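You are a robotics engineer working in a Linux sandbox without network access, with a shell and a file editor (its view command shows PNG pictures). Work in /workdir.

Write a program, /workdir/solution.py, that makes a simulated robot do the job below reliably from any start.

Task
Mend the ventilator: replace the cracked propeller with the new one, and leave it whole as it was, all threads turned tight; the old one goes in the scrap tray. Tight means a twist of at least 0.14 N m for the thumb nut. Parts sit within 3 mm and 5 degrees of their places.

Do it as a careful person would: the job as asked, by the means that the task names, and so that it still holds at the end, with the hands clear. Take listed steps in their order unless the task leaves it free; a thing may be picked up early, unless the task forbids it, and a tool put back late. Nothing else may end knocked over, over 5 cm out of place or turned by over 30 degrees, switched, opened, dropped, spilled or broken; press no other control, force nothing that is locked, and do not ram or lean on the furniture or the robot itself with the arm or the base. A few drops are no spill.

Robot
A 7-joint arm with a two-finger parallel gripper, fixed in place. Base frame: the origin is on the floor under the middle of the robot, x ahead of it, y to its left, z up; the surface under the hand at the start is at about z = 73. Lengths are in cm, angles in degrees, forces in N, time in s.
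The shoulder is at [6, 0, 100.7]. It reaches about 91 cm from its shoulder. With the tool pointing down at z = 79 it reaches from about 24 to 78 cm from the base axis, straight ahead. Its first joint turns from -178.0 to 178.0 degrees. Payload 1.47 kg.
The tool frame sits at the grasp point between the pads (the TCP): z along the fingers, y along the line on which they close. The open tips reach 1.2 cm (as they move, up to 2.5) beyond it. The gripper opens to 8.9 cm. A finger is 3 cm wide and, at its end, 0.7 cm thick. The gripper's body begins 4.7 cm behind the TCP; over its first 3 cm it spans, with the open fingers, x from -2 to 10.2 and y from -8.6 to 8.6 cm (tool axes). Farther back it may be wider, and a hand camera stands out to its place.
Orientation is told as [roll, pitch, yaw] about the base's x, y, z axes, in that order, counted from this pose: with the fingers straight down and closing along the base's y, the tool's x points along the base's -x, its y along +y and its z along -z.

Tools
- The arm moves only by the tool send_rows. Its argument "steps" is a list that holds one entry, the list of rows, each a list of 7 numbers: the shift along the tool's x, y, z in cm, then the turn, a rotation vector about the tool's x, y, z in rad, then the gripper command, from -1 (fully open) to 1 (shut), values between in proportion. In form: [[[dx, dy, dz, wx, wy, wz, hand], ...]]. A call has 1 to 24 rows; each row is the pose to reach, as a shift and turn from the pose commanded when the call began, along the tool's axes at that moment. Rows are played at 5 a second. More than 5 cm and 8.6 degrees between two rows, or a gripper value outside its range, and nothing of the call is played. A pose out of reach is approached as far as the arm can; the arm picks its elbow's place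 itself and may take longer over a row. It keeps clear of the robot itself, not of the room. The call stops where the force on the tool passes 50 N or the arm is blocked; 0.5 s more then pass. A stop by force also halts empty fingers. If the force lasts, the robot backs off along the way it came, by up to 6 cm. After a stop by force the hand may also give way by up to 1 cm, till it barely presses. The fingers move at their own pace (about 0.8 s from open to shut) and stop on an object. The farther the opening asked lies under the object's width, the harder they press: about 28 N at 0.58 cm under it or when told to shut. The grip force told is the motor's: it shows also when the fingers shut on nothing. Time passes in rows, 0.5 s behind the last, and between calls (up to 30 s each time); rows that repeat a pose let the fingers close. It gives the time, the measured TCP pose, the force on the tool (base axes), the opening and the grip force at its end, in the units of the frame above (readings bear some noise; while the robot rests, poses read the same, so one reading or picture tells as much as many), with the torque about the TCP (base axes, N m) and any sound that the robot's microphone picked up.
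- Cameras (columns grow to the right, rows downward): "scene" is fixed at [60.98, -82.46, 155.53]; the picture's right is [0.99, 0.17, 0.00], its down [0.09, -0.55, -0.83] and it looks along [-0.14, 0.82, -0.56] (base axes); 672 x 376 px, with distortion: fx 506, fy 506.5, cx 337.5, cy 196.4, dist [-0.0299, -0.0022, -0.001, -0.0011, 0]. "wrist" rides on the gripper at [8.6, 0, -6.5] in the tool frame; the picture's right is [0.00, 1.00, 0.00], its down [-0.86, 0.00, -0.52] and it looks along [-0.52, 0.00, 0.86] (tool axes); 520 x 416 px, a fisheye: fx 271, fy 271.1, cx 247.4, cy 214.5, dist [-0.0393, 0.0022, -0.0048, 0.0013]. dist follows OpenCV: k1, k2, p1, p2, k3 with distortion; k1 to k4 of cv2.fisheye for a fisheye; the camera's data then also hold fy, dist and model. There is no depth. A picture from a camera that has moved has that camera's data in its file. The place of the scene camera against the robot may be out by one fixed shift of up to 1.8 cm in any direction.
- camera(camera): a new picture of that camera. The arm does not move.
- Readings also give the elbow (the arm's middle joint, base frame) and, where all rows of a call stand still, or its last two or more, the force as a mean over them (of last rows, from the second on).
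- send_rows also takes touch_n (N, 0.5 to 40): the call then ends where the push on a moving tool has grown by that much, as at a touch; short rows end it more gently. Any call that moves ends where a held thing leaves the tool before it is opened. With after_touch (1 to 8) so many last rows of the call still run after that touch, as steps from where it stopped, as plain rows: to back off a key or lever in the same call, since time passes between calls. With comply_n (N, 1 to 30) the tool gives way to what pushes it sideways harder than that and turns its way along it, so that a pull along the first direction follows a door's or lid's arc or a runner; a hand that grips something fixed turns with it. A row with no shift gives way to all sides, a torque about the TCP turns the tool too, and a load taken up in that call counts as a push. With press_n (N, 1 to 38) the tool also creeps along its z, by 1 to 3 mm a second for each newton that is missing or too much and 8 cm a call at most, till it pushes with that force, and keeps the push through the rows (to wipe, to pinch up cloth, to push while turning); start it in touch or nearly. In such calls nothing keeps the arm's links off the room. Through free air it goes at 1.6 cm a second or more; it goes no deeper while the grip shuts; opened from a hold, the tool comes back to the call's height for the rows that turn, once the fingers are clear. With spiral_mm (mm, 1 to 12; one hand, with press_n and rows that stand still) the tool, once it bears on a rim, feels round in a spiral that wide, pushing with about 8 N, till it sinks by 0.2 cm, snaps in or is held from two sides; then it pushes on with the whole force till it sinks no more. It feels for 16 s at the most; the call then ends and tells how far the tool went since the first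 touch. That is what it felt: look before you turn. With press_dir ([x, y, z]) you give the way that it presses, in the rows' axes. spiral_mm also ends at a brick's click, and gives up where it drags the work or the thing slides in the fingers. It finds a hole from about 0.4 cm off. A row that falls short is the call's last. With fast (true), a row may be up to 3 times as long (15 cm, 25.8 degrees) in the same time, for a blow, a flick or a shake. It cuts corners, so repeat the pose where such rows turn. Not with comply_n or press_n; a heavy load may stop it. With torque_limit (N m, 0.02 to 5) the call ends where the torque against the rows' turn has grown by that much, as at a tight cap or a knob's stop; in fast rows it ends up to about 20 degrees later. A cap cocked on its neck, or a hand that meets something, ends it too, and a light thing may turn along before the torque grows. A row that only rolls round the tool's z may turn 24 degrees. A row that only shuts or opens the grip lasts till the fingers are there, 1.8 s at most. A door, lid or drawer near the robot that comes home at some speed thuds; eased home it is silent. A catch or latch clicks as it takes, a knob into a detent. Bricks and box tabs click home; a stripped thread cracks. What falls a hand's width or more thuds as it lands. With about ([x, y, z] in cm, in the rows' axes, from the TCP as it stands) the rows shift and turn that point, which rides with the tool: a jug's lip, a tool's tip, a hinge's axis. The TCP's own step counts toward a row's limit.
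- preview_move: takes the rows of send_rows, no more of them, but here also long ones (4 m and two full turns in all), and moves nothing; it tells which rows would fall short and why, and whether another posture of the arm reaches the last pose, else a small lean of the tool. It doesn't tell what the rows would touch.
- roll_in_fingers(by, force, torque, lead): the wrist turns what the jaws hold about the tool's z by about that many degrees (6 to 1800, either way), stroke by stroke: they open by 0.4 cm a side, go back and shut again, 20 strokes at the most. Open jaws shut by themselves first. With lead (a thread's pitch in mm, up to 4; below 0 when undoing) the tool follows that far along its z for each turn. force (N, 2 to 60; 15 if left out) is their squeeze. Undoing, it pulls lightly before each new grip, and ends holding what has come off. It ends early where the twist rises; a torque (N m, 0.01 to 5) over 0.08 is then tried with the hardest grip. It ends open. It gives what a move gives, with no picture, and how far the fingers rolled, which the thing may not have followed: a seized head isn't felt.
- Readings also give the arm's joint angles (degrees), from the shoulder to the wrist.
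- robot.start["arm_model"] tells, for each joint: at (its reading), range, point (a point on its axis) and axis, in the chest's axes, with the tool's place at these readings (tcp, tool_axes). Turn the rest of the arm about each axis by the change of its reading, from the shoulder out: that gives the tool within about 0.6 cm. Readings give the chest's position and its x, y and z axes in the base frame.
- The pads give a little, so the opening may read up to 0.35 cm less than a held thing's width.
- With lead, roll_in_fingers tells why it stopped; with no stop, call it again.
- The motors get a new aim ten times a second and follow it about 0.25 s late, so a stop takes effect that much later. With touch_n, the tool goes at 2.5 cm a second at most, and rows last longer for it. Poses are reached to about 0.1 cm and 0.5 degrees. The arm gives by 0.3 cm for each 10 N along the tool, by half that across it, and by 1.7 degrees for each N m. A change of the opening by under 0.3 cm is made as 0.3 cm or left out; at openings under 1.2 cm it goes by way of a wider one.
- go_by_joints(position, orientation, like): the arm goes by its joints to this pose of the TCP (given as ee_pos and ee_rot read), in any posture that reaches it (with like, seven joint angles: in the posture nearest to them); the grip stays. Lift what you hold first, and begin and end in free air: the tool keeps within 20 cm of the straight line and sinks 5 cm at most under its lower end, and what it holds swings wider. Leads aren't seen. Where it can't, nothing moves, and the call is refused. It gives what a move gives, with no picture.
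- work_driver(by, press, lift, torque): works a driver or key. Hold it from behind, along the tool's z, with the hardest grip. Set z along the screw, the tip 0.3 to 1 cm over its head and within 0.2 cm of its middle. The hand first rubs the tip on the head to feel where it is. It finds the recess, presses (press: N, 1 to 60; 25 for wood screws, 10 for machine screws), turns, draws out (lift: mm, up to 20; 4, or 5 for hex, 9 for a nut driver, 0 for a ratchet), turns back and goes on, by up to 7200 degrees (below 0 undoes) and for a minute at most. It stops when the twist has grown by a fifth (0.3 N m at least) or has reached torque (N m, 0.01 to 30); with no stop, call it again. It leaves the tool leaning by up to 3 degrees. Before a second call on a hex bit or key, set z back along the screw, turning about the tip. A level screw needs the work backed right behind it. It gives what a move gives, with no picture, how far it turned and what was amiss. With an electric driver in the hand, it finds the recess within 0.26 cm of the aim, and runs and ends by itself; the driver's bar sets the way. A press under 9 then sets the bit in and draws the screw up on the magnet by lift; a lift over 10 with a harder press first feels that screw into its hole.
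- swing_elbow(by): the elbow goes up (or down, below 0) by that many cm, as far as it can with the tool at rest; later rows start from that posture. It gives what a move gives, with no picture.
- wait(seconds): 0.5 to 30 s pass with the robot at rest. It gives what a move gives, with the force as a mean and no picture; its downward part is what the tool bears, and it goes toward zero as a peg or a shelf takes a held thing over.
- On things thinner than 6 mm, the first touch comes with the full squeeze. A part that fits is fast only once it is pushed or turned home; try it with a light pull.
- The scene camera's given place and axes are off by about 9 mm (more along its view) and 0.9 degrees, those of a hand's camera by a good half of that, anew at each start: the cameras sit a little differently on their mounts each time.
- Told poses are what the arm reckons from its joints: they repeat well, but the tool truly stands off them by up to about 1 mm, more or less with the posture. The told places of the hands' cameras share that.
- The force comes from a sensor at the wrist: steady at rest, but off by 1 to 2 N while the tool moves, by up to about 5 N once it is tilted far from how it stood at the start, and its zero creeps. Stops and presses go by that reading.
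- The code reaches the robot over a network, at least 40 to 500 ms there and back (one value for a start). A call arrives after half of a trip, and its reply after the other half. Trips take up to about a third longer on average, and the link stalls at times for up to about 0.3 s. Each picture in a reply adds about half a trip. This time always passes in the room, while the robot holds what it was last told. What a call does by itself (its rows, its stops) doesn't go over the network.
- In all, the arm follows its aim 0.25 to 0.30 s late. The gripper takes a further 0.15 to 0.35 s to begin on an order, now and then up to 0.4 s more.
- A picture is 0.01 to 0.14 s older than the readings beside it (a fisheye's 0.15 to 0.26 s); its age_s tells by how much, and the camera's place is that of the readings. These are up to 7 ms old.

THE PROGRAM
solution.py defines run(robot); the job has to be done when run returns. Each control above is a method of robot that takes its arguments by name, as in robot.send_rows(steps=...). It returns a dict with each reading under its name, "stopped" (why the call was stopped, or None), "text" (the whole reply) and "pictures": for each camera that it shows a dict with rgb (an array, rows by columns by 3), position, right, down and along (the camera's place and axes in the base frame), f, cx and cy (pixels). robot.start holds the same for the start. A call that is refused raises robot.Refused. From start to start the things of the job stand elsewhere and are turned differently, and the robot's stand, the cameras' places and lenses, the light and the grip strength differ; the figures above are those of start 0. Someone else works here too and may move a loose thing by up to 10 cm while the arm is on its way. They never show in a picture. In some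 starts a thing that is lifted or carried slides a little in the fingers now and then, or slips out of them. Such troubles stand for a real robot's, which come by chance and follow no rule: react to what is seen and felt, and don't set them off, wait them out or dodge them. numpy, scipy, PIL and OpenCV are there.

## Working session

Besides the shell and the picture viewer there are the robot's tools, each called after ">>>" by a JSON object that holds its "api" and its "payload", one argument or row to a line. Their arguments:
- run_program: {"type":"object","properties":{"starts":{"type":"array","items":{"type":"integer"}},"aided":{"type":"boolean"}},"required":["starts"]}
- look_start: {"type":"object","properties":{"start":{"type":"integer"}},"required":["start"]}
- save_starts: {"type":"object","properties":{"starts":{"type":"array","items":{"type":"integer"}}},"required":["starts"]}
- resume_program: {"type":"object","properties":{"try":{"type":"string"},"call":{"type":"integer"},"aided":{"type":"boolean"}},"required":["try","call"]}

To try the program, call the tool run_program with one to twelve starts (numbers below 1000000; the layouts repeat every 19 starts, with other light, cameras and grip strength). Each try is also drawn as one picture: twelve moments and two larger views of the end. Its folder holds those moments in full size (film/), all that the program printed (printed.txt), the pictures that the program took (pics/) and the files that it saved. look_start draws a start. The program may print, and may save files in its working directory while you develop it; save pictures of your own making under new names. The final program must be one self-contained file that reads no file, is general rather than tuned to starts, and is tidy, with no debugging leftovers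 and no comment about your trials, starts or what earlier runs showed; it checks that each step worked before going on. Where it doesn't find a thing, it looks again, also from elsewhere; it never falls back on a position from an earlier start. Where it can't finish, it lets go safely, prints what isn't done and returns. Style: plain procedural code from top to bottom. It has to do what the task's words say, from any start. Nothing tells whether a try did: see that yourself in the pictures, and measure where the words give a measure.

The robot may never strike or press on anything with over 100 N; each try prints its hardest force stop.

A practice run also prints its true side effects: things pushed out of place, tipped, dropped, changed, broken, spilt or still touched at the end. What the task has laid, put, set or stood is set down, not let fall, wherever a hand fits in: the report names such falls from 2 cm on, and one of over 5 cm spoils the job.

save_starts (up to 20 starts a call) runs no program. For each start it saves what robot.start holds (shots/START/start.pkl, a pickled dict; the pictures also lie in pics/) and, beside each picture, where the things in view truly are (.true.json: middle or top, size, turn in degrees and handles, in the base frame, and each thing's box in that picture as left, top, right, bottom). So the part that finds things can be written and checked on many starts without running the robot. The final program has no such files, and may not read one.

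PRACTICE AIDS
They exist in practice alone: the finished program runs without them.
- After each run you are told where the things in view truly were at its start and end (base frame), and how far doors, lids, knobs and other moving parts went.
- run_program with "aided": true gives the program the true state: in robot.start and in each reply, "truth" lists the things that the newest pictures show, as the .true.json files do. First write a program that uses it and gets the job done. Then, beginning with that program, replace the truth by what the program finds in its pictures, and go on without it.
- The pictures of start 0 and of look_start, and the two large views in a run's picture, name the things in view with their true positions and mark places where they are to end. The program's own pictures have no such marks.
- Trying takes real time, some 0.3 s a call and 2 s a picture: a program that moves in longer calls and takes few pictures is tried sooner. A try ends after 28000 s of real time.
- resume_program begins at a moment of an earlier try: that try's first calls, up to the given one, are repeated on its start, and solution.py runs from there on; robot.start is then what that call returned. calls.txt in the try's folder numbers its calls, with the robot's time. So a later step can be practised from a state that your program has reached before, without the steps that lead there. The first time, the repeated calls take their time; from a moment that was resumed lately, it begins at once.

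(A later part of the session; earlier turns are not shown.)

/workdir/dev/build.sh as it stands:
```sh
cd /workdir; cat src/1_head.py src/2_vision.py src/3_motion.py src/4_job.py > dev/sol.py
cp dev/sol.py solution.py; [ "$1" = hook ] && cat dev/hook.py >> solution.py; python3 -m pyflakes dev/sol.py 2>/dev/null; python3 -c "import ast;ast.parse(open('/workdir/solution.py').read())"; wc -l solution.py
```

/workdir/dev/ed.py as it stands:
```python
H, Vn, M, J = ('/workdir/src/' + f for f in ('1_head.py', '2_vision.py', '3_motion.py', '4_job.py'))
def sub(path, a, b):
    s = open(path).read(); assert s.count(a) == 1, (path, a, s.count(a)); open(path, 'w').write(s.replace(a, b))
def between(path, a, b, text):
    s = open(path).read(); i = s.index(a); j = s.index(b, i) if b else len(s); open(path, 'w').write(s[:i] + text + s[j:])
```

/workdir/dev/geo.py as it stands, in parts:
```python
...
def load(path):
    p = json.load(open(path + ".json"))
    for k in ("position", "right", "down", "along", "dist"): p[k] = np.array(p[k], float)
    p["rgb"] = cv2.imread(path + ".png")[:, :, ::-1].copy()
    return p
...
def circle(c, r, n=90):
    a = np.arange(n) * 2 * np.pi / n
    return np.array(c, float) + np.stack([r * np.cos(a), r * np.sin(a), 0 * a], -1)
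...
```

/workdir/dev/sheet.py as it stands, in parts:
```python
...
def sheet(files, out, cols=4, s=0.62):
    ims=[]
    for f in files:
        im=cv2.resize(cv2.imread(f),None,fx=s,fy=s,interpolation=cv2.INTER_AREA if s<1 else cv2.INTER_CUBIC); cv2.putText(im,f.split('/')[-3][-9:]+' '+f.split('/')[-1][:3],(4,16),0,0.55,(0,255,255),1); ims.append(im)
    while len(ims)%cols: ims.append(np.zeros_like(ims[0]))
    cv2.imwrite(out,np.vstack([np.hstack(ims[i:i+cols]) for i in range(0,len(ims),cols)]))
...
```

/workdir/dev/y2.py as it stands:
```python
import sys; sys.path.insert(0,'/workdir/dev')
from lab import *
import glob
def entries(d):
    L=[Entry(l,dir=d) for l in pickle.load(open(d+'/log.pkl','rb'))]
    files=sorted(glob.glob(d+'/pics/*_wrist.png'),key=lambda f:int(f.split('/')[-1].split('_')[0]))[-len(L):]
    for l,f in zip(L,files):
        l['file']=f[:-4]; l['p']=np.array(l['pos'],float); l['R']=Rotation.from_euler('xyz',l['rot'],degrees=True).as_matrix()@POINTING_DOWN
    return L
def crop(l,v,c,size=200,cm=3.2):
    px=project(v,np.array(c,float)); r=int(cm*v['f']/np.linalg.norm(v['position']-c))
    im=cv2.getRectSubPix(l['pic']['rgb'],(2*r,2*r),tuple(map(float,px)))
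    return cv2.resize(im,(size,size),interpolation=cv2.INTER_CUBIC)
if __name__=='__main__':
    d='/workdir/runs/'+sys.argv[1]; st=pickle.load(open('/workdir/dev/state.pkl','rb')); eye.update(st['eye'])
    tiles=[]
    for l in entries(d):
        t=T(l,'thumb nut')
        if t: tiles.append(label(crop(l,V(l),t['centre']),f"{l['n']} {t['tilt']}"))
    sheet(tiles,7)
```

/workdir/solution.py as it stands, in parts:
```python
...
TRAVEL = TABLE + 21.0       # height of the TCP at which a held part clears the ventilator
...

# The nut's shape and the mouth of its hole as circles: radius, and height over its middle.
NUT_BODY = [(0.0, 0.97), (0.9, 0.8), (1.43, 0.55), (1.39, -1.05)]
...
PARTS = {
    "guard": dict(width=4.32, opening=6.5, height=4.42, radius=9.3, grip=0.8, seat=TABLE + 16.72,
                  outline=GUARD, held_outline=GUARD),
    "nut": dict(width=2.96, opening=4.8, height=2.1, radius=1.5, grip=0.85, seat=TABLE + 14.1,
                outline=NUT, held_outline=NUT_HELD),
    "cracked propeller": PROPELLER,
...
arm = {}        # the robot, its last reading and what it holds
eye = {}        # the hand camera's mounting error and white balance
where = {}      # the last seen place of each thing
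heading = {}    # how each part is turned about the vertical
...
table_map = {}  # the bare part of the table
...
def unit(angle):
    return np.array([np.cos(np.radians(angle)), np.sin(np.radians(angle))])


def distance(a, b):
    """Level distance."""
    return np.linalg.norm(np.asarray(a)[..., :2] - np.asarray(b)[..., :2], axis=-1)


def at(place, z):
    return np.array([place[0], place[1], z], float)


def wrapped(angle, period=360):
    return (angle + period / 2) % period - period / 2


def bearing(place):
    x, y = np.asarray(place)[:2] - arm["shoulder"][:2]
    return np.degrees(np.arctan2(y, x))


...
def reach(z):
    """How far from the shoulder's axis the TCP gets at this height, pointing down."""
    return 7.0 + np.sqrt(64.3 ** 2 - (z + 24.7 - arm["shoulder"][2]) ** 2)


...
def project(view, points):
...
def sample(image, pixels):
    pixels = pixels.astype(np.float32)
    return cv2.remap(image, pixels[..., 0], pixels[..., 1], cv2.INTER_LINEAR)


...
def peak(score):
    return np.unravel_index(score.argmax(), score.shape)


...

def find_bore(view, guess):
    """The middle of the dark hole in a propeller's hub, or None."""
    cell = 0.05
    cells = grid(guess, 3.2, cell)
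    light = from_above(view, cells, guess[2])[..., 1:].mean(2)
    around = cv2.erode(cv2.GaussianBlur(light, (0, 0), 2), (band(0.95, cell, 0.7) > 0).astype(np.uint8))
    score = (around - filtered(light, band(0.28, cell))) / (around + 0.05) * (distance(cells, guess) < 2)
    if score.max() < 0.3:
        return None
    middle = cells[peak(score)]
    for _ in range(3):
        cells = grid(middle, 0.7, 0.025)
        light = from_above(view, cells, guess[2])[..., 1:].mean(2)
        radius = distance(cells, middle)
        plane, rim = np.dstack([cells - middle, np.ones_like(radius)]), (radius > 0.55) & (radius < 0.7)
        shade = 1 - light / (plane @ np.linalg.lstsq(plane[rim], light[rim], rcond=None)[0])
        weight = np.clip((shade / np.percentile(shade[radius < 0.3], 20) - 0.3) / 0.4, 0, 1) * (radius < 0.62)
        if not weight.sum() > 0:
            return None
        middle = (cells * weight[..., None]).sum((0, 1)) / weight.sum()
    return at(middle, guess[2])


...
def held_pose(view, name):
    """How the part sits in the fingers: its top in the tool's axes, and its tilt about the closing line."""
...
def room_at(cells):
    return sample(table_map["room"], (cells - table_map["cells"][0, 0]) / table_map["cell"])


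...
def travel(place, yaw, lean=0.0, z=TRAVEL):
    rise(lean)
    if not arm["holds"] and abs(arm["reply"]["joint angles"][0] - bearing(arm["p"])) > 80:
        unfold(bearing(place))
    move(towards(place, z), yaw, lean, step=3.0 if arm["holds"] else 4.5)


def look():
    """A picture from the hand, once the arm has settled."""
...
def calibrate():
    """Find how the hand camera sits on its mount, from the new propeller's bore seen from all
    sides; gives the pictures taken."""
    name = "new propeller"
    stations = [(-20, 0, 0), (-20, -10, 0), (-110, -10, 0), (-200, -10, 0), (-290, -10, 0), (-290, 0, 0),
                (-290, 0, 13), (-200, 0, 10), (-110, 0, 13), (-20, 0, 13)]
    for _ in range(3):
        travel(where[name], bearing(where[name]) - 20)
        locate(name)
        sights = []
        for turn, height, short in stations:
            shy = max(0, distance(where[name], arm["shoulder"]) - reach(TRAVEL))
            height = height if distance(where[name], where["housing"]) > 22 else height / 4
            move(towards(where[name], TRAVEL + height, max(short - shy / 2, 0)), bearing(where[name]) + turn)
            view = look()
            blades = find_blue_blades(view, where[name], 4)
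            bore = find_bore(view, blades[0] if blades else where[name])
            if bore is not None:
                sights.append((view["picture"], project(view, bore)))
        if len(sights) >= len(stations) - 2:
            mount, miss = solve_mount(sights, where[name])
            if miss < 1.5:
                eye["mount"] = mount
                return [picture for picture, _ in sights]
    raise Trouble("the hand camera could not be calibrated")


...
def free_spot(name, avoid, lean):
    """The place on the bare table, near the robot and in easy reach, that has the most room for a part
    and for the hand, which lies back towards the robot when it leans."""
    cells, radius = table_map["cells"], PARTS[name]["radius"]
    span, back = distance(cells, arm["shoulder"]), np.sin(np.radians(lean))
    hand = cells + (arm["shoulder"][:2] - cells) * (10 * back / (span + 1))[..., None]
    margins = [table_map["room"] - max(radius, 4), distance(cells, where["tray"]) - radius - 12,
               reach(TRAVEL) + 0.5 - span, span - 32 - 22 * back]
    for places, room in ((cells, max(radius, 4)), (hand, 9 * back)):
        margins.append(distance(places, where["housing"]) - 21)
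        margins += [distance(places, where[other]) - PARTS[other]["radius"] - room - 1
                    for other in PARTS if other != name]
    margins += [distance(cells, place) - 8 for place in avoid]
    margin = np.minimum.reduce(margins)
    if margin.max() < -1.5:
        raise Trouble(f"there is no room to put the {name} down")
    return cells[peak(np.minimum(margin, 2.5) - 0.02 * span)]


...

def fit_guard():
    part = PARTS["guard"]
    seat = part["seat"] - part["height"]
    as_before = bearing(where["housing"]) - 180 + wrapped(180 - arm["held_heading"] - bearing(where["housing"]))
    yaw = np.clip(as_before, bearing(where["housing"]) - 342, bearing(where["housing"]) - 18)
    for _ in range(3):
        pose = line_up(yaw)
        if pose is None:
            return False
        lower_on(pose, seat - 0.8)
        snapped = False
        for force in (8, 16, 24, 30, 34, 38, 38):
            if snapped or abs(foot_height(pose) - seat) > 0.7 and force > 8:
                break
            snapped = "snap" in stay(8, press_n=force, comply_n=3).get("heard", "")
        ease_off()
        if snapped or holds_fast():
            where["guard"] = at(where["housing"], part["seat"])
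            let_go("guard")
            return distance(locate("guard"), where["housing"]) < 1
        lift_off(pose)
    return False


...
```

```bash
cd /workdir; cp -r src old/src_059; cp solution.py old/final_059.py; cd dev; python3 - <<'E'
from ed import *
sub(H, '''# The nut's shape and''', '''# The guard's spokes, and circles on their dome: radius, and depth under the top.
SPOKES = 30
DOME = [(4.5, 1.85), (5.0, 1.9), (5.5, 2.0), (6.0, 2.05), (6.5, 2.2), (7.0, 2.4)]

# The nut's shape and''')
sub(Vn, '''def find_bore(''', '''def spokes_heading(view, top):
    """How the guard is turned about the vertical, up to whole steps from spoke to spoke."""
    angles = np.arange(0, 360, 0.5)
    points = [[at(top[:2] + radius * unit(angle), top[2] - depth) for angle in angles] for radius, depth in DOME]
    light = np.log(sample(view["image"], project(view, points)).mean(2) + 0.05)
    wires = np.abs(light - cv2.blur(light, (24, 1)))
    return np.degrees(np.angle((wires * np.exp(1j * SPOKES * np.radians(angles))).sum())) / SPOKES


def find_bore(''')
sub(J, '''    view = look()
    eye["mount"][:3] -=''', '''    view = look()
    heading["fitted spokes"] = spokes_heading(view, where["guard"])
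    eye["mount"][:3] -=''')
sub(J, '''def fit_guard():
    part = PARTS["guard"]
    seat = part["seat"] - part["height"]
    as_before = bearing(where["housing"]) - 180 + wrapped(180 - arm["held_heading"] - bearing(where["housing"]))
    yaw = np.clip(as_before, bearing(where["housing"]) - 342, bearing(where["housing"]) - 18)
''', '''def guard_yaw():
    """The hand's yaw at which the held guard's spokes stand as they did at first."""
    middle = bearing(where["housing"]) - 180
    travel(where["housing"], middle + np.clip(wrapped(-arm["held_heading"] - middle), -156, 156))
    view = look()
    spokes = spokes_heading(view, arm["p"] + arm["R"] @ held_pose(view, "guard")[0])
    return arm["yaw"] + wrapped(heading["fitted spokes"] - spokes, 360 / SPOKES)


def fit_guard():
    part = PARTS["guard"]
    seat, yaw = part["seat"] - part["height"], guard_yaw()
''')
sub(J, '''    and for the hand, which lies back towards the robot when it leans."""''', '''    and for the hand, which lies back towards the robot when it leans. The nut, which can roll, is kept
    well away from the table's edge."""''')
sub(J, '''    return cells[peak(np.minimum(margin, 2.5) - 0.02 * span)]''', '''    inland = np.minimum(table_map["room"], 16) if name == "nut" else 0
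    return cells[peak(np.minimum(margin, 2.5) + 0.2 * inland - 0.02 * span)]''')
E
cd ..; sh dev/build.sh hook; cd dev; cat > y25.py <<'E'
from y2 import *
tiles=[];seen=set()
for d in sorted(glob.glob('/workdir/runs/03[89]_*')+glob.glob('/workdir/runs/040_*')):
    k=int(d.split('start')[1])
    st=pickle.load(open(d+'/state_remove_nut.pkl','rb')); table_map.update(st['table_map']); where.update(st['where']); arm.update(st['arm'])
    old=pickle.load(open(d+'/state_scrap_cracked_propeller.pkl','rb'))['where']['nut']
    s=free_spot('nut',[],0)
    print(d[-12:],np.round(s,1),'room %.1f'%room_at(s[None,None])[0,0],'span %.0f'%distance(s,arm['shoulder']),'to housing %.0f'%distance(s,where['housing']),'guard %.0f'%distance(s,where['guard']),'prop %.0f'%distance(s,where['new propeller']),'tray %.0f'%distance(s,where['tray']))
    if k%19 in seen: continue
    seen.add(k%19)
    im=cv2.cvtColor(np.clip((table_map['room']>0)*90+table_map['room']*8,0,255).astype(np.uint8),cv2.COLOR_GRAY2RGB)
    px=lambda p:tuple(int(x) for x in (np.array(p[:2])-table_map['cells'][0,0])/0.4)
    for p,r,c in ((where['guard'],9.3,(255,255,0)),(where['housing'],9,(0,255,255)),(where['new propeller'],7.7,(0,80,255)),(where['tray'],9,(255,0,0)),(old,1.5,(255,0,255)),(s,1.5,(0,255,0)),(arm['shoulder'],2,(255,255,255)),(arm['shoulder'],reach(TRAVEL),(255,255,255))):
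        cv2.circle(im,px(p),int(r/0.4),c,2 if r<20 else 1)
    tiles.append(cv2.resize(im,(256,256),interpolation=cv2.INTER_AREA))
while len(tiles)%5: tiles.append(tiles[0]*0)
cv2.imwrite('/workdir/pics/sheet.png',np.vstack([np.hstack(tiles[i:i+5]) for i in range(0,len(tiles),5)])[...,::-1])
E
python3 y25.py
```

```text
1237 solution.py
/038_start52 [53.   8.8] room 13.8 span 48 to housing 24 guard 29 prop 16 tray 53
/038_start74 [67.3 18.8] room 16.0 span 64 to housing 36 guard 17 prop 17 tray 59
/038_start75 [53.8 24. ] room 10.4 span 53 to housing 24 guard 27 prop 15 tray 42
/038_start76 [27.7 29. ] room 10.0 span 36 to housing 24 guard 32 prop 49 tray 24
/038_start77 [70.6 -7.9] room 14.3 span 65 to housing 38 guard 17 prop 22 tray 67
/038_start78 [54.   8.1] room 14.3 span 49 to housing 23 guard 17 prop 16 tray 49
/038_start79 [51.8  9. ] room 13.4 span 47 to housing 24 guard 24 prop 15 tray 45
/038_start80 [53.  13.9] room 12.6 span 49 to housing 23 guard 25 prop 15 tray 47
/038_start81 [37.  28.7] room 6.3 span 42 to housing 25 guard 17 prop 36 tray 21
/038_start82 [52.4 15.6] room 8.4 span 49 to housing 24 guard 26 prop 15 tray 49
/038_start83 [67.7 16.6] room 16.4 span 64 to housing 27 guard 25 prop 15 tray 51
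/038_start84 [72.5 -2.6] room 9.8 span 67 to housing 47 guard 30 prop 15 tray 68
/039_start85 [63.5  6.2] room 14.4 span 58 to housing 42 guard 24 prop 15 tray 68
/039_start86 [67.9 26.5] room 12.2 span 67 to housing 23 guard 32 prop 15 tray 49
/039_start87 [53.7 27.6] room 12.9 span 55 to housing 24 guard 27 prop 15 tray 50
/039_start88 [44.9 11.3] room 10.1 span 40 to housing 24 guard 28 prop 15 tray 45
/039_start89 [71.4 23.2] room 14.1 span 69 to housing 36 guard 14 prop 12 tray 62
/039_start90 [69.1 -8.6] room 13.1 span 64 to housing 46 guard 27 prop 15 tray 73
/039_start91 [69.7 16. ] room 14.6 span 66 to housing 33 guard 23 prop 15 tray 57
/039_start92 [67.4 21.2] room 14.9 span 65 to housing 34 guard 23 prop 15 tray 60
/039_start93 [67.2 18.9] room 16.2 span 64 to housing 36 guard 17 prop 17 tray 58
/039_start94 [53.9 24.3] room 10.6 span 54 to housing 24 guard 27 prop 15 tray 41
/039_start95 [54.6  5.9] room 13.2 span 49 to housing 24 guard 35 prop 15 tray 54
/039_start96 [70.6 -8.2] room 14.3 span 65 to housing 39 guard 17 prop 22 tray 68
040_start100 [72.2 -5.6] room 7.6 span 66 to housing 49 guard 34 prop 15 tray 67
040_start101 [52.3 16. ] room 8.7 span 49 to housing 23 guard 26 prop 15 tray 47
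040_start102 [67.5 17.1] room 16.0 span 64 to housing 27 guard 26 prop 15 tray 52
040_start103 [54. 18.] room 11.2 span 51 to housing 24 guard 27 prop 16 tray 42
040_start104 [63.   6.3] room 14.3 span 57 to housing 42 guard 23 prop 15 tray 69
040_start105 [67.9 26.4] room 12.3 span 67 to housing 23 guard 33 prop 14 tray 48
040_start106 [53.7 27.6] room 12.9 span 55 to housing 24 guard 27 prop 15 tray 50
040_start107 [45.  11.5] room 10.4 span 41 to housing 24 guard 28 prop 15 tray 43
040_start108 [62.6 39.4] room 11.4 span 69 to housing 21 guard 31 prop 13 tray 43
/040_start97 [53.5  7.8] room 13.8 span 48 to housing 23 guard 17 prop 17 tray 49
/040_start98 [51.9  8.9] room 13.4 span 47 to housing 24 guard 24 prop 15 tray 44
/040_start99 [52.9 13.6] room 12.3 span 49 to housing 24 guard 25 prop 15 tray 46
```

View /workdir/pics/sheet.png

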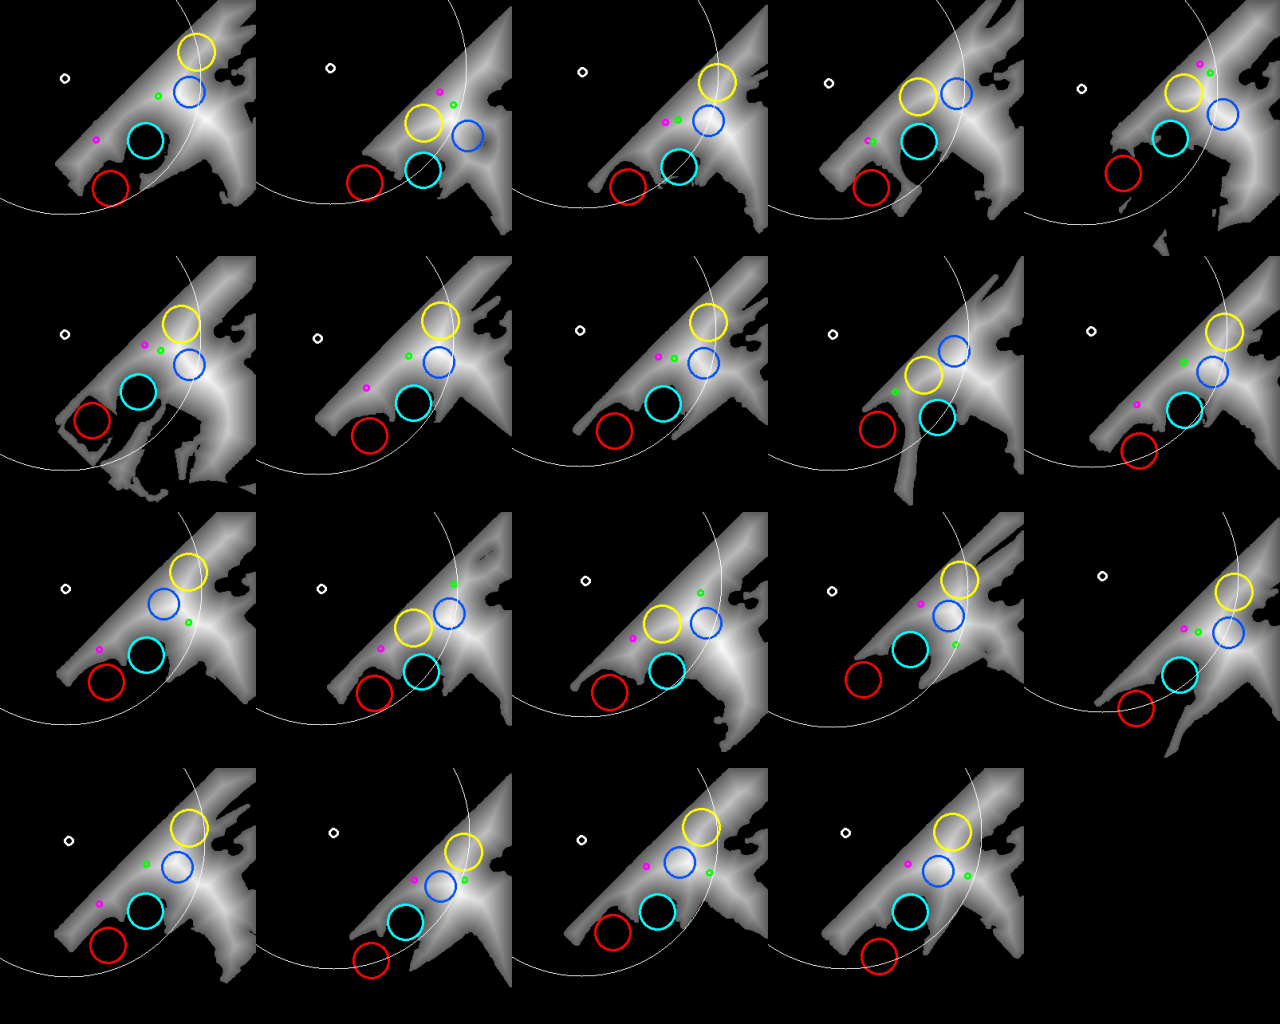

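```bash
cd /workdir/dev; python3 - <<'E'
from ed import *
sub(J, '''    inland = np.minimum(table_map["room"], 16) if name == "nut" else 0
    return cells[peak(np.minimum(margin, 2.5) + 0.2 * inland - 0.02 * span)]''', '''    inland = np.minimum(table_map["room"], reach(TRAVEL) + 6 - span) if name == "nut" else 0
    return cells[peak(np.minimum(margin, 2.5) + 0.15 * inland - 0.02 * span)]''')
sub(J, '''    well away from the table's edge."""''', '''    well away from the table's edge and from the end of the reach."""''')
E
cd ..; sh dev/build.sh hook; cd dev; python3 y25.py
```

```text
1237 solution.py
/038_start52 [53.   8.8] room 13.8 span 48 to housing 24 guard 29 prop 16 tray 53
/038_start74 [65.3 16.4] room 12.9 span 62 to housing 37 guard 17 prop 20 tray 59
/038_start75 [53.8 24. ] room 10.4 span 53 to housing 24 guard 27 prop 15 tray 42
/038_start76 [27.7 29. ] room 10.0 span 36 to housing 24 guard 32 prop 49 tray 24
/038_start77 [ 68.6 -10.3] room 11.2 span 63 to housing 40 guard 17 prop 25 tray 67
/038_start78 [54.   8.1] room 14.3 span 49 to housing 23 guard 17 prop 16 tray 49
/038_start79 [51.8  9. ] room 13.4 span 47 to housing 24 guard 24 prop 15 tray 45
/038_start80 [53.  13.9] room 12.6 span 49 to housing 23 guard 25 prop 15 tray 47
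/038_start81 [37.  28.7] room 6.3 span 42 to housing 25 guard 17 prop 36 tray 21
/038_start82 [29.2 38. ] room 7.8 span 45 to housing 24 guard 58 prop 42 tray 22
/038_start83 [65.3 19.4] room 12.8 span 62 to housing 24 guard 28 prop 15 tray 48
/038_start84 [34.1 32.2] room 7.1 span 43 to housing 24 guard 22 prop 41 tray 20
/039_start85 [63.5  6.2] room 14.4 span 58 to housing 42 guard 24 prop 15 tray 68
/039_start86 [50.7  6.5] room 5.9 span 45 to housing 23 guard 23 prop 15 tray 48
/039_start87 [53.7 27.6] room 12.9 span 55 to housing 24 guard 27 prop 15 tray 50
/039_start88 [44.9 11.3] room 10.1 span 40 to housing 24 guard 28 prop 15 tray 45
/039_start89 [46.6 23.2] room 4.8 span 47 to housing 22 guard 28 prop 13 tray 46
/039_start90 [23.1 32.2] room 9.3 span 36 to housing 24 guard 35 prop 52 tray 22
/039_start91 [40.1 12.4] room 7.8 span 36 to housing 24 guard 32 prop 15 tray 38
/039_start92 [37.4 16. ] room 8.2 span 35 to housing 24 guard 27 prop 15 tray 48
/039_start93 [65.2 16.5] room 13.0 span 61 to housing 37 guard 17 prop 20 tray 58
/039_start94 [53.9 24.3] room 10.6 span 54 to housing 24 guard 27 prop 15 tray 41
/039_start95 [54.6  5.9] room 13.2 span 49 to housing 24 guard 35 prop 15 tray 54
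/039_start96 [ 68.6 -10.2] room 11.5 span 63 to housing 40 guard 17 prop 24 tray 68
040_start100 [72.2 -5.6] room 7.6 span 66 to housing 49 guard 34 prop 15 tray 67
040_start101 [52.3 16. ] room 8.7 span 49 to housing 23 guard 26 prop 15 tray 47
040_start102 [65.5 19.1] room 13.2 span 63 to housing 24 guard 28 prop 15 tray 49
040_start103 [54. 18.] room 11.2 span 51 to housing 24 guard 27 prop 16 tray 42
040_start104 [63.   6.3] room 14.3 span 57 to housing 42 guard 23 prop 15 tray 69
040_start105 [51.1  6.4] room 6.2 span 46 to housing 23 guard 25 prop 15 tray 47
040_start106 [53.7 27.6] room 12.9 span 55 to housing 24 guard 27 prop 15 tray 50
040_start107 [45.  11.5] room 10.4 span 41 to housing 24 guard 28 prop 15 tray 43
040_start108 [46.6 23. ] room 4.8 span 47 to housing 22 guard 28 prop 13 tray 44
/040_start97 [53.5  7.8] room 13.8 span 48 to housing 23 guard 17 prop 17 tray 49
/040_start98 [51.9  8.9] room 13.4 span 47 to housing 24 guard 24 prop 15 tray 44
/040_start99 [52.9 13.6] room 12.3 span 49 to housing 24 guard 25 prop 15 tray 46
```

View /workdir/pics/sheet.png

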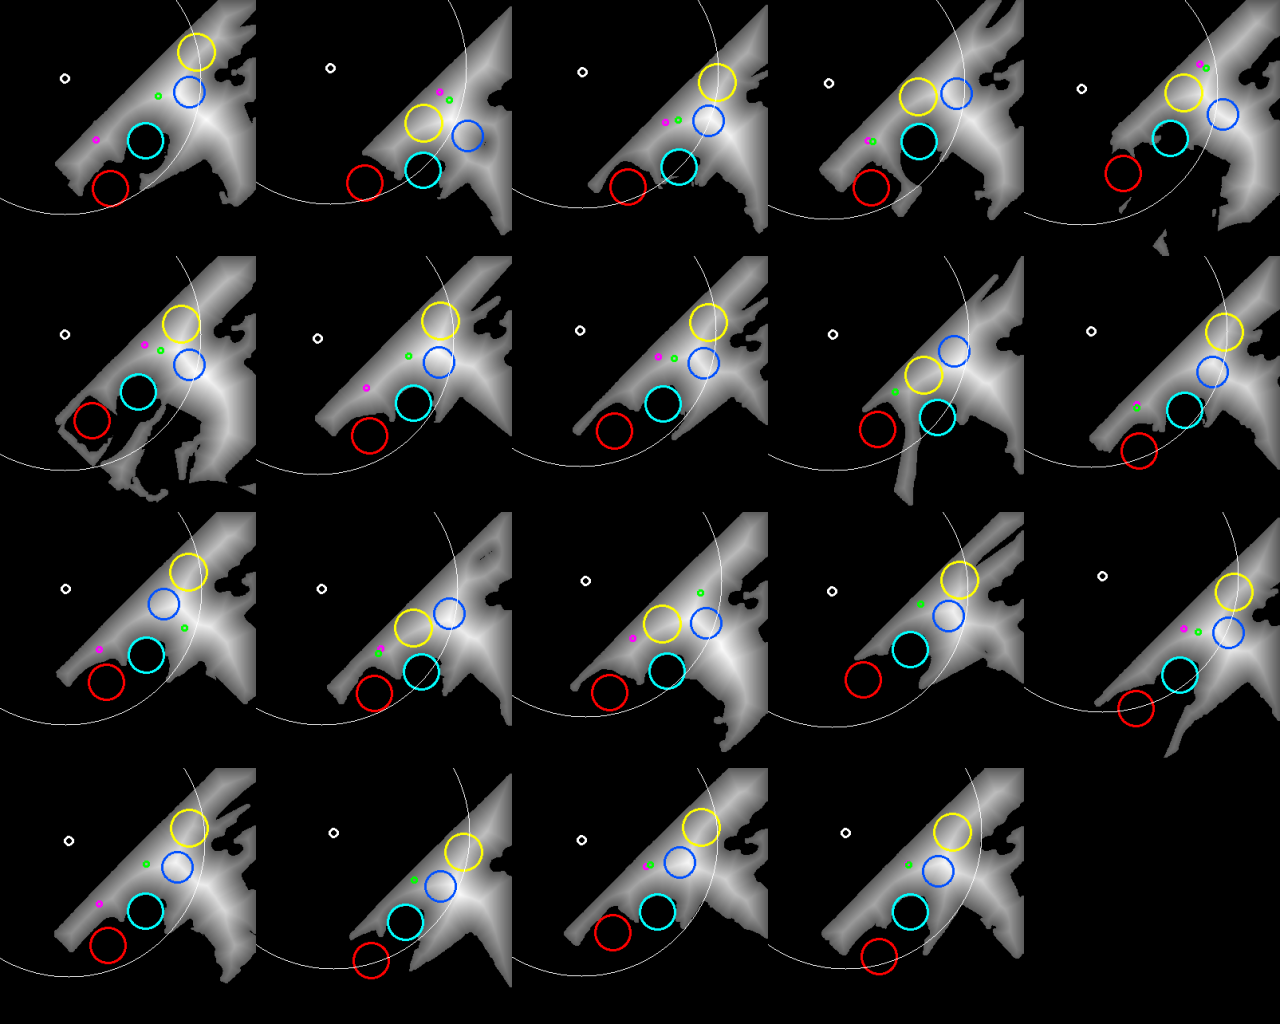

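>>> {"api": "run_program", "payload": {
  "starts": [109,112,113,115,116,119,121,123,124,127,78,104],
  "aided": true
}}

```text
start 109: the program ran to its end; ended at 788 s after 280 calls; force stops 0; side effects: none; picture: runs/060_start109/film.png
truly, at the start (base frame, cm): ventilator middle [46.6, 31.3, 79.6], turned -24.0 degrees; new propeller middle [68.4, 6.8, 74.6], turned -139.0 degrees; thumb nut middle [46.6, 31.3, 86.1], turned -24.0 degrees; wire guard middle [46.6, 31.3, 87.5], turned -24.0 degrees; cracked propeller middle [46.6, 31.3, 83.4], turned -24.0 degrees; scrap top [29.1, 54.5, 73.4], turned -49.0 degrees
truly, at the end (base frame, cm): ventilator middle [46.6, 31.3, 79.6], turned -24.0 degrees; new propeller middle [46.5, 31.2, 83.4], turned -120.0 degrees; thumb nut middle [46.6, 31.3, 86.1], turned -162.0 degrees; wire guard middle [46.6, 31.3, 87.5], turned -23.0 degrees; cracked propeller middle [29.1, 54.7, 75.0], turned 39.0 degrees; scrap top [29.1, 54.5, 73.4], turned -49.0 degrees
The ventilator is mended.

start 112: the program ran to its end; ended at 822 s after 326 calls; force stops 0; side effects: none; picture: runs/060_start112/film.png
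truly, at the start (base frame, cm): ventilator middle [52.3, 51.3, 79.6], turned -31.0 degrees; new propeller middle [74.7, 34.3, 74.6], turned 88.0 degrees; thumb nut middle [52.3, 51.3, 86.1], turned -31.0 degrees; wire guard middle [52.3, 51.3, 87.5], turned -31.0 degrees; cracked propeller middle [52.3, 51.3, 83.4], turned -31.0 degrees; scrap top [23.4, 57.9, 73.4], turned -52.0 degrees; scrap tray middle [23.4, 57.9, 74.2], turned -52.0 degrees
truly, at the end (base frame, cm): ventilator middle [52.3, 51.3, 79.6], turned -31.0 degrees; new propeller middle [52.3, 51.3, 83.4], turned 52.0 degrees; thumb nut middle [52.3, 51.3, 86.1], turned -27.0 degrees; wire guard middle [52.3, 51.3, 87.5], turned -31.0 degrees; cracked propeller middle [23.3, 57.9, 75.0], turned 48.0 degrees; scrap top [23.4, 57.9, 73.4], turned -52.0 degrees
The ventilator is mended.

start 113: the program ran to its end; ended at 742 s after 253 calls; force stops 0; side effects: none; picture: runs/060_start113/film.png
truly, at the start (base frame, cm): ventilator middle [54.2, 47.9, 79.6], turned -33.0 degrees; new propeller middle [69.1, 24.6, 74.6], turned 38.0 degrees; thumb nut middle [54.2, 47.9, 86.1], turned -33.0 degrees; wire guard middle [54.2, 47.9, 87.5], turned -33.0 degrees; cracked propeller middle [54.2, 47.9, 83.4], turned -33.0 degrees; scrap top [28.3, 58.9, 73.4], turned -64.0 degrees
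truly, at the end (base frame, cm): ventilator middle [54.2, 47.8, 79.6], turned -33.0 degrees; new propeller middle [54.2, 47.8, 83.4], turned 50.0 degrees; thumb nut middle [54.2, 47.8, 86.1], turned 30.0 degrees; wire guard middle [54.2, 47.8, 87.5], turned -33.0 degrees; cracked propeller middle [28.2, 58.9, 75.0], turned 43.0 degrees; scrap top [28.3, 58.9, 73.4], turned -64.0 degrees
The ventilator is mended.

start 115: the program ran to its end; ended at 761 s after 284 calls; force stops 0; side effects: none; picture: runs/060_start115/film.png
truly, at the start (base frame, cm): ventilator middle [50.2, 24.9, 79.6], turned -47.0 degrees; new propeller middle [76.8, 13.0, 74.6], turned -132.0 degrees; thumb nut middle [50.2, 24.9, 86.1], turned -47.0 degrees; wire guard middle [50.2, 24.9, 87.5], turned -47.0 degrees; cracked propeller middle [50.2, 24.9, 83.4], turned -47.0 degrees; scrap top [25.2, 43.2, 73.4], turned -42.0 degrees
truly, at the end (base frame, cm): ventilator middle [50.2, 24.9, 79.6], turned -47.0 degrees; new propeller middle [50.2, 24.9, 83.4], turned -143.0 degrees; thumb nut middle [50.2, 24.9, 86.1], turned 14.0 degrees; wire guard middle [50.2, 24.9, 87.5], turned -47.0 degrees; cracked propeller middle [25.2, 43.4, 75.0], turned 39.0 degrees; scrap top [25.2, 43.2, 73.4], turned -42.0 degrees
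The ventilator is mended.

start 116: the program ran to its end; ended at 704 s after 256 calls; force stops 0; side effects: none; picture: runs/060_start116/film.png
truly, at the start (base frame, cm): ventilator middle [43.2, 28.9, 79.6], turned -49.0 degrees; new propeller middle [68.7, 15.2, 74.6], turned -94.0 degrees; thumb nut middle [43.2, 28.9, 86.1], turned -49.0 degrees; wire guard middle [43.2, 28.9, 87.5], turned -49.0 degrees; cracked propeller middle [43.2, 28.9, 83.4], turned -49.0 degrees; scrap top [20.0, 43.8, 73.4], turned -52.0 degrees; ventilator leaflet middle [56.6, 57.9, 86.3], turned -64.0 degrees; scrap tray middle [20.0, 43.8, 74.2], turned -52.0 degrees
truly, at the end (base frame, cm): ventilator middle [43.1, 28.8, 79.6], turned -49.0 degrees; new propeller middle [43.1, 28.8, 83.4], turned -149.0 degrees; thumb nut middle [43.1, 28.8, 86.1], turned 12.0 degrees; wire guard middle [43.1, 28.8, 87.5], turned -48.0 degrees; cracked propeller middle [20.0, 44.0, 75.0], turned 40.0 degrees; scrap top [20.0, 43.8, 73.4], turned -52.0 degrees; scrap tray middle [20.0, 43.8, 74.2], turned -52.0 degrees
The ventilator is mended.

start 119: the program ran to its end; ended at 711 s after 264 calls; force stops 0; side effects: none; picture: runs/060_start119/film.png
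truly, at the start (base frame, cm): ventilator middle [58.1, 41.6, 79.6], turned -47.0 degrees; new propeller middle [66.8, 8.7, 74.6], turned -34.0 degrees; thumb nut middle [58.1, 41.6, 86.1], turned -47.0 degrees; wire guard middle [58.1, 41.6, 87.5], turned -47.0 degrees; cracked propeller middle [58.1, 41.6, 83.4], turned -47.0 degrees; scrap top [28.5, 47.6, 73.4], turned -31.0 degrees
truly, at the end (base frame, cm): ventilator middle [58.1, 41.6, 79.6], turned -47.0 degrees; new propeller middle [58.1, 41.6, 83.4], turned -59.0 degrees; thumb nut middle [58.1, 41.6, 86.1], turned 13.0 degrees; wire guard middle [58.1, 41.6, 87.5], turned -44.0 degrees; cracked propeller middle [28.4, 47.6, 75.0], turned 37.0 degrees; scrap top [28.5, 47.6, 73.4], turned -31.0 degrees; scrap tray middle [28.5, 47.6, 74.2], turned -31.0 degrees
The ventilator is mended.

start 121: the program ran to its end; ended at 709 s after 266 calls; force stops 0; side effects: none; picture: runs/060_start121/film.png
truly, at the start (base frame, cm): ventilator middle [46.3, 33.2, 79.6], turned -46.0 degrees; new propeller middle [55.4, 7.8, 74.6], turned -171.0 degrees; thumb nut middle [46.3, 33.2, 86.1], turned -46.0 degrees; wire guard middle [46.3, 33.2, 87.5], turned -46.0 degrees; cracked propeller middle [46.3, 33.2, 83.4], turned -46.0 degrees; seal ring middle [84.1, -2.1, 73.5], turned -135.0 degrees
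truly, at the end (base frame, cm): ventilator middle [46.2, 33.2, 79.6], turned -46.0 degrees; new propeller middle [46.2, 33.2, 83.4], turned 125.0 degrees; thumb nut middle [46.2, 33.2, 86.1], turned 18.0 degrees; wire guard middle [46.2, 33.2, 87.5], turned -46.0 degrees; cracked propeller middle [25.7, 48.1, 75.0], turned 44.0 degrees; scrap top [25.7, 47.9, 73.4], turned -23.0 degrees; scrap tray middle [25.7, 47.9, 74.2], turned -23.0 degrees
The ventilator is mended.

start 123: the program ran to its end; ended at 738 s after 258 calls; force stops 0; side effects: none; picture: runs/060_start123/film.png
truly, at the start (base frame, cm): ventilator middle [46.9, 45.2, 79.6], turned -57.0 degrees; new propeller middle [66.4, 21.3, 74.6], turned -170.0 degrees; thumb nut middle [46.9, 45.2, 86.1], turned -57.0 degrees; wire guard middle [46.9, 45.2, 87.5], turned -57.0 degrees; cracked propeller middle [46.9, 45.2, 83.4], turned -57.0 degrees; scrap top [17.6, 57.9, 73.4], turned -67.0 degrees; scrap tray middle [17.6, 57.9, 74.2], turned -67.0 degrees
truly, at the end (base frame, cm): ventilator middle [46.9, 45.2, 79.6], turned -57.0 degrees; new propeller middle [46.9, 45.2, 83.4], turned -154.0 degrees; thumb nut middle [46.9, 45.2, 86.1], turned 2.0 degrees; wire guard middle [46.9, 45.2, 87.5], turned -57.0 degrees; cracked propeller middle [17.6, 58.1, 75.0], turned -36.0 degrees; scrap top [17.6, 57.9, 73.4], turned -67.0 degrees
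The ventilator is mended.

start 124: the program ran to its end; ended at 822 s after 341 calls; force stops 0; side effects: none; picture: runs/060_start124/film.png
truly, at the start (base frame, cm): ventilator middle [45.2, 29.0, 79.6], turned -48.0 degrees; new propeller middle [64.5, 12.4, 74.6], turned 80.0 degrees; thumb nut middle [45.2, 29.0, 86.1], turned -48.0 degrees; wire guard middle [45.2, 29.0, 87.5], turned -48.0 degrees; cracked propeller middle [45.2, 29.0, 83.4], turned -48.0 degrees; scrap top [23.3, 44.7, 73.4], turned -27.0 degrees; ventilator leaflet middle [68.4, 52.3, 86.3], turned -29.0 degrees; scrap tray middle [23.3, 44.7, 74.2], turned -27.0 degrees
truly, at the end (base frame, cm): ventilator middle [45.2, 29.0, 79.6], turned -49.0 degrees; new propeller middle [45.2, 29.0, 83.4], turned 37.0 degrees; thumb nut middle [45.2, 29.0, 86.1], turned -149.0 degrees; wire guard middle [45.2, 29.0, 87.5], turned -48.0 degrees; cracked propeller middle [23.2, 44.8, 75.0], turned 44.0 degrees; scrap top [23.3, 44.7, 73.4], turned -27.0 degrees; scrap tray middle [23.3, 44.7, 74.2], turned -27.0 degrees
The nut is not in the fingers; looking for it.
The ventilator is mended.

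start 127: the program ran to its end; ended at 705 s after 261 calls; force stops 0; side effects: none; picture: runs/060_start127/film.png
truly, at the start (base frame, cm): ventilator middle [41.8, 44.5, 79.6], turned -43.0 degrees; new propeller middle [59.4, 26.8, 74.6], turned 75.0 degrees; thumb nut middle [41.8, 44.5, 86.1], turned -43.0 degrees; wire guard middle [41.8, 44.5, 87.5], turned -43.0 degrees; cracked propeller middle [41.8, 44.5, 83.4], turned -43.0 degrees; scrap top [24.4, 64.1, 73.4], turned -66.0 degrees
truly, at the end (base frame, cm): ventilator middle [41.8, 44.5, 79.6], turned -43.0 degrees; new propeller middle [41.7, 44.5, 83.4], turned 131.0 degrees; thumb nut middle [41.8, 44.5, 86.1], turned -161.0 degrees; wire guard middle [41.8, 44.5, 87.5], turned -43.0 degrees; cracked propeller middle [24.4, 64.3, 75.0], turned 48.0 degrees; scrap top [24.4, 64.1, 73.4], turned -66.0 degrees
The ventilator is mended.

start 78: the program ran to its end; ended at 89 s after 73 calls; force stops 0; side effects: none; picture: runs/060_start78/film.png
truly, at the start (base frame, cm): ventilator middle [43.2, 28.9, 79.6], turned -49.0 degrees; new propeller middle [68.7, 15.2, 74.6], turned -94.0 degrees; thumb nut middle [43.2, 28.9, 86.1], turned -49.0 degrees; wire guard middle [43.2, 28.9, 87.5], turned -49.0 degrees; cracked propeller middle [43.2, 28.9, 83.4], turned -49.0 degrees; scrap top [20.0, 43.8, 73.4], turned -52.0 degrees
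truly, at the end (base frame, cm): ventilator middle [43.1, 28.9, 79.6], turned -48.0 degrees; new propeller middle [68.7, 15.2, 74.6], turned -94.0 degrees; wire guard middle [43.2, 28.9, 87.6], turned -49.0 degrees; cracked propeller middle [43.1, 28.8, 83.4], turned -48.0 degrees; scrap top [20.0, 43.8, 73.4], turned -52.0 degrees; scrap tray middle [20.0, 43.8, 74.2], turned -52.0 degrees
Stopped: the guard does not come off. Not done: take the guard off, take the nut off, scrap the cracked propeller, fit the new propeller, screw the nut on tight, snap the guard on

start 104: the program ran to its end; ended at 764 s after 379 calls; force stops 0; side effects: none; picture: runs/060_start104/film.png
truly, at the start (base frame, cm): ventilator middle [46.9, 45.2, 79.6], turned -57.0 degrees; new propeller middle [66.4, 21.3, 74.6], turned -170.0 degrees; thumb nut middle [46.9, 45.2, 86.1], turned -57.0 degrees; wire guard middle [46.9, 45.2, 87.5], turned -57.0 degrees; cracked propeller middle [46.9, 45.2, 83.4], turned -57.0 degrees; scrap top [17.6, 57.9, 73.4], turned -67.0 degrees
truly, at the end (base frame, cm): ventilator middle [46.9, 45.2, 79.6], turned -57.0 degrees; new propeller middle [58.7, 5.2, 74.6], turned 160.0 degrees; thumb nut middle [48.5, 15.8, 76.5], turned 50.0 degrees; wire guard middle [45.0, 20.8, 75.2], turned -47.0 degrees; cracked propeller middle [17.5, 58.0, 75.0], turned -41.0 degrees; scrap top [17.6, 57.9, 73.4], turned -67.0 degrees
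The nut is not in the fingers; looking for it.
The nut is not in the fingers; looking for it.
The nut is not in the fingers; looking for it.
Looked round, but the nut is not to be found; the propeller has to come off.
Stopped: the nut is neither on the table nor in the housing. Not done: screw the nut on tight, snap the guard on
```

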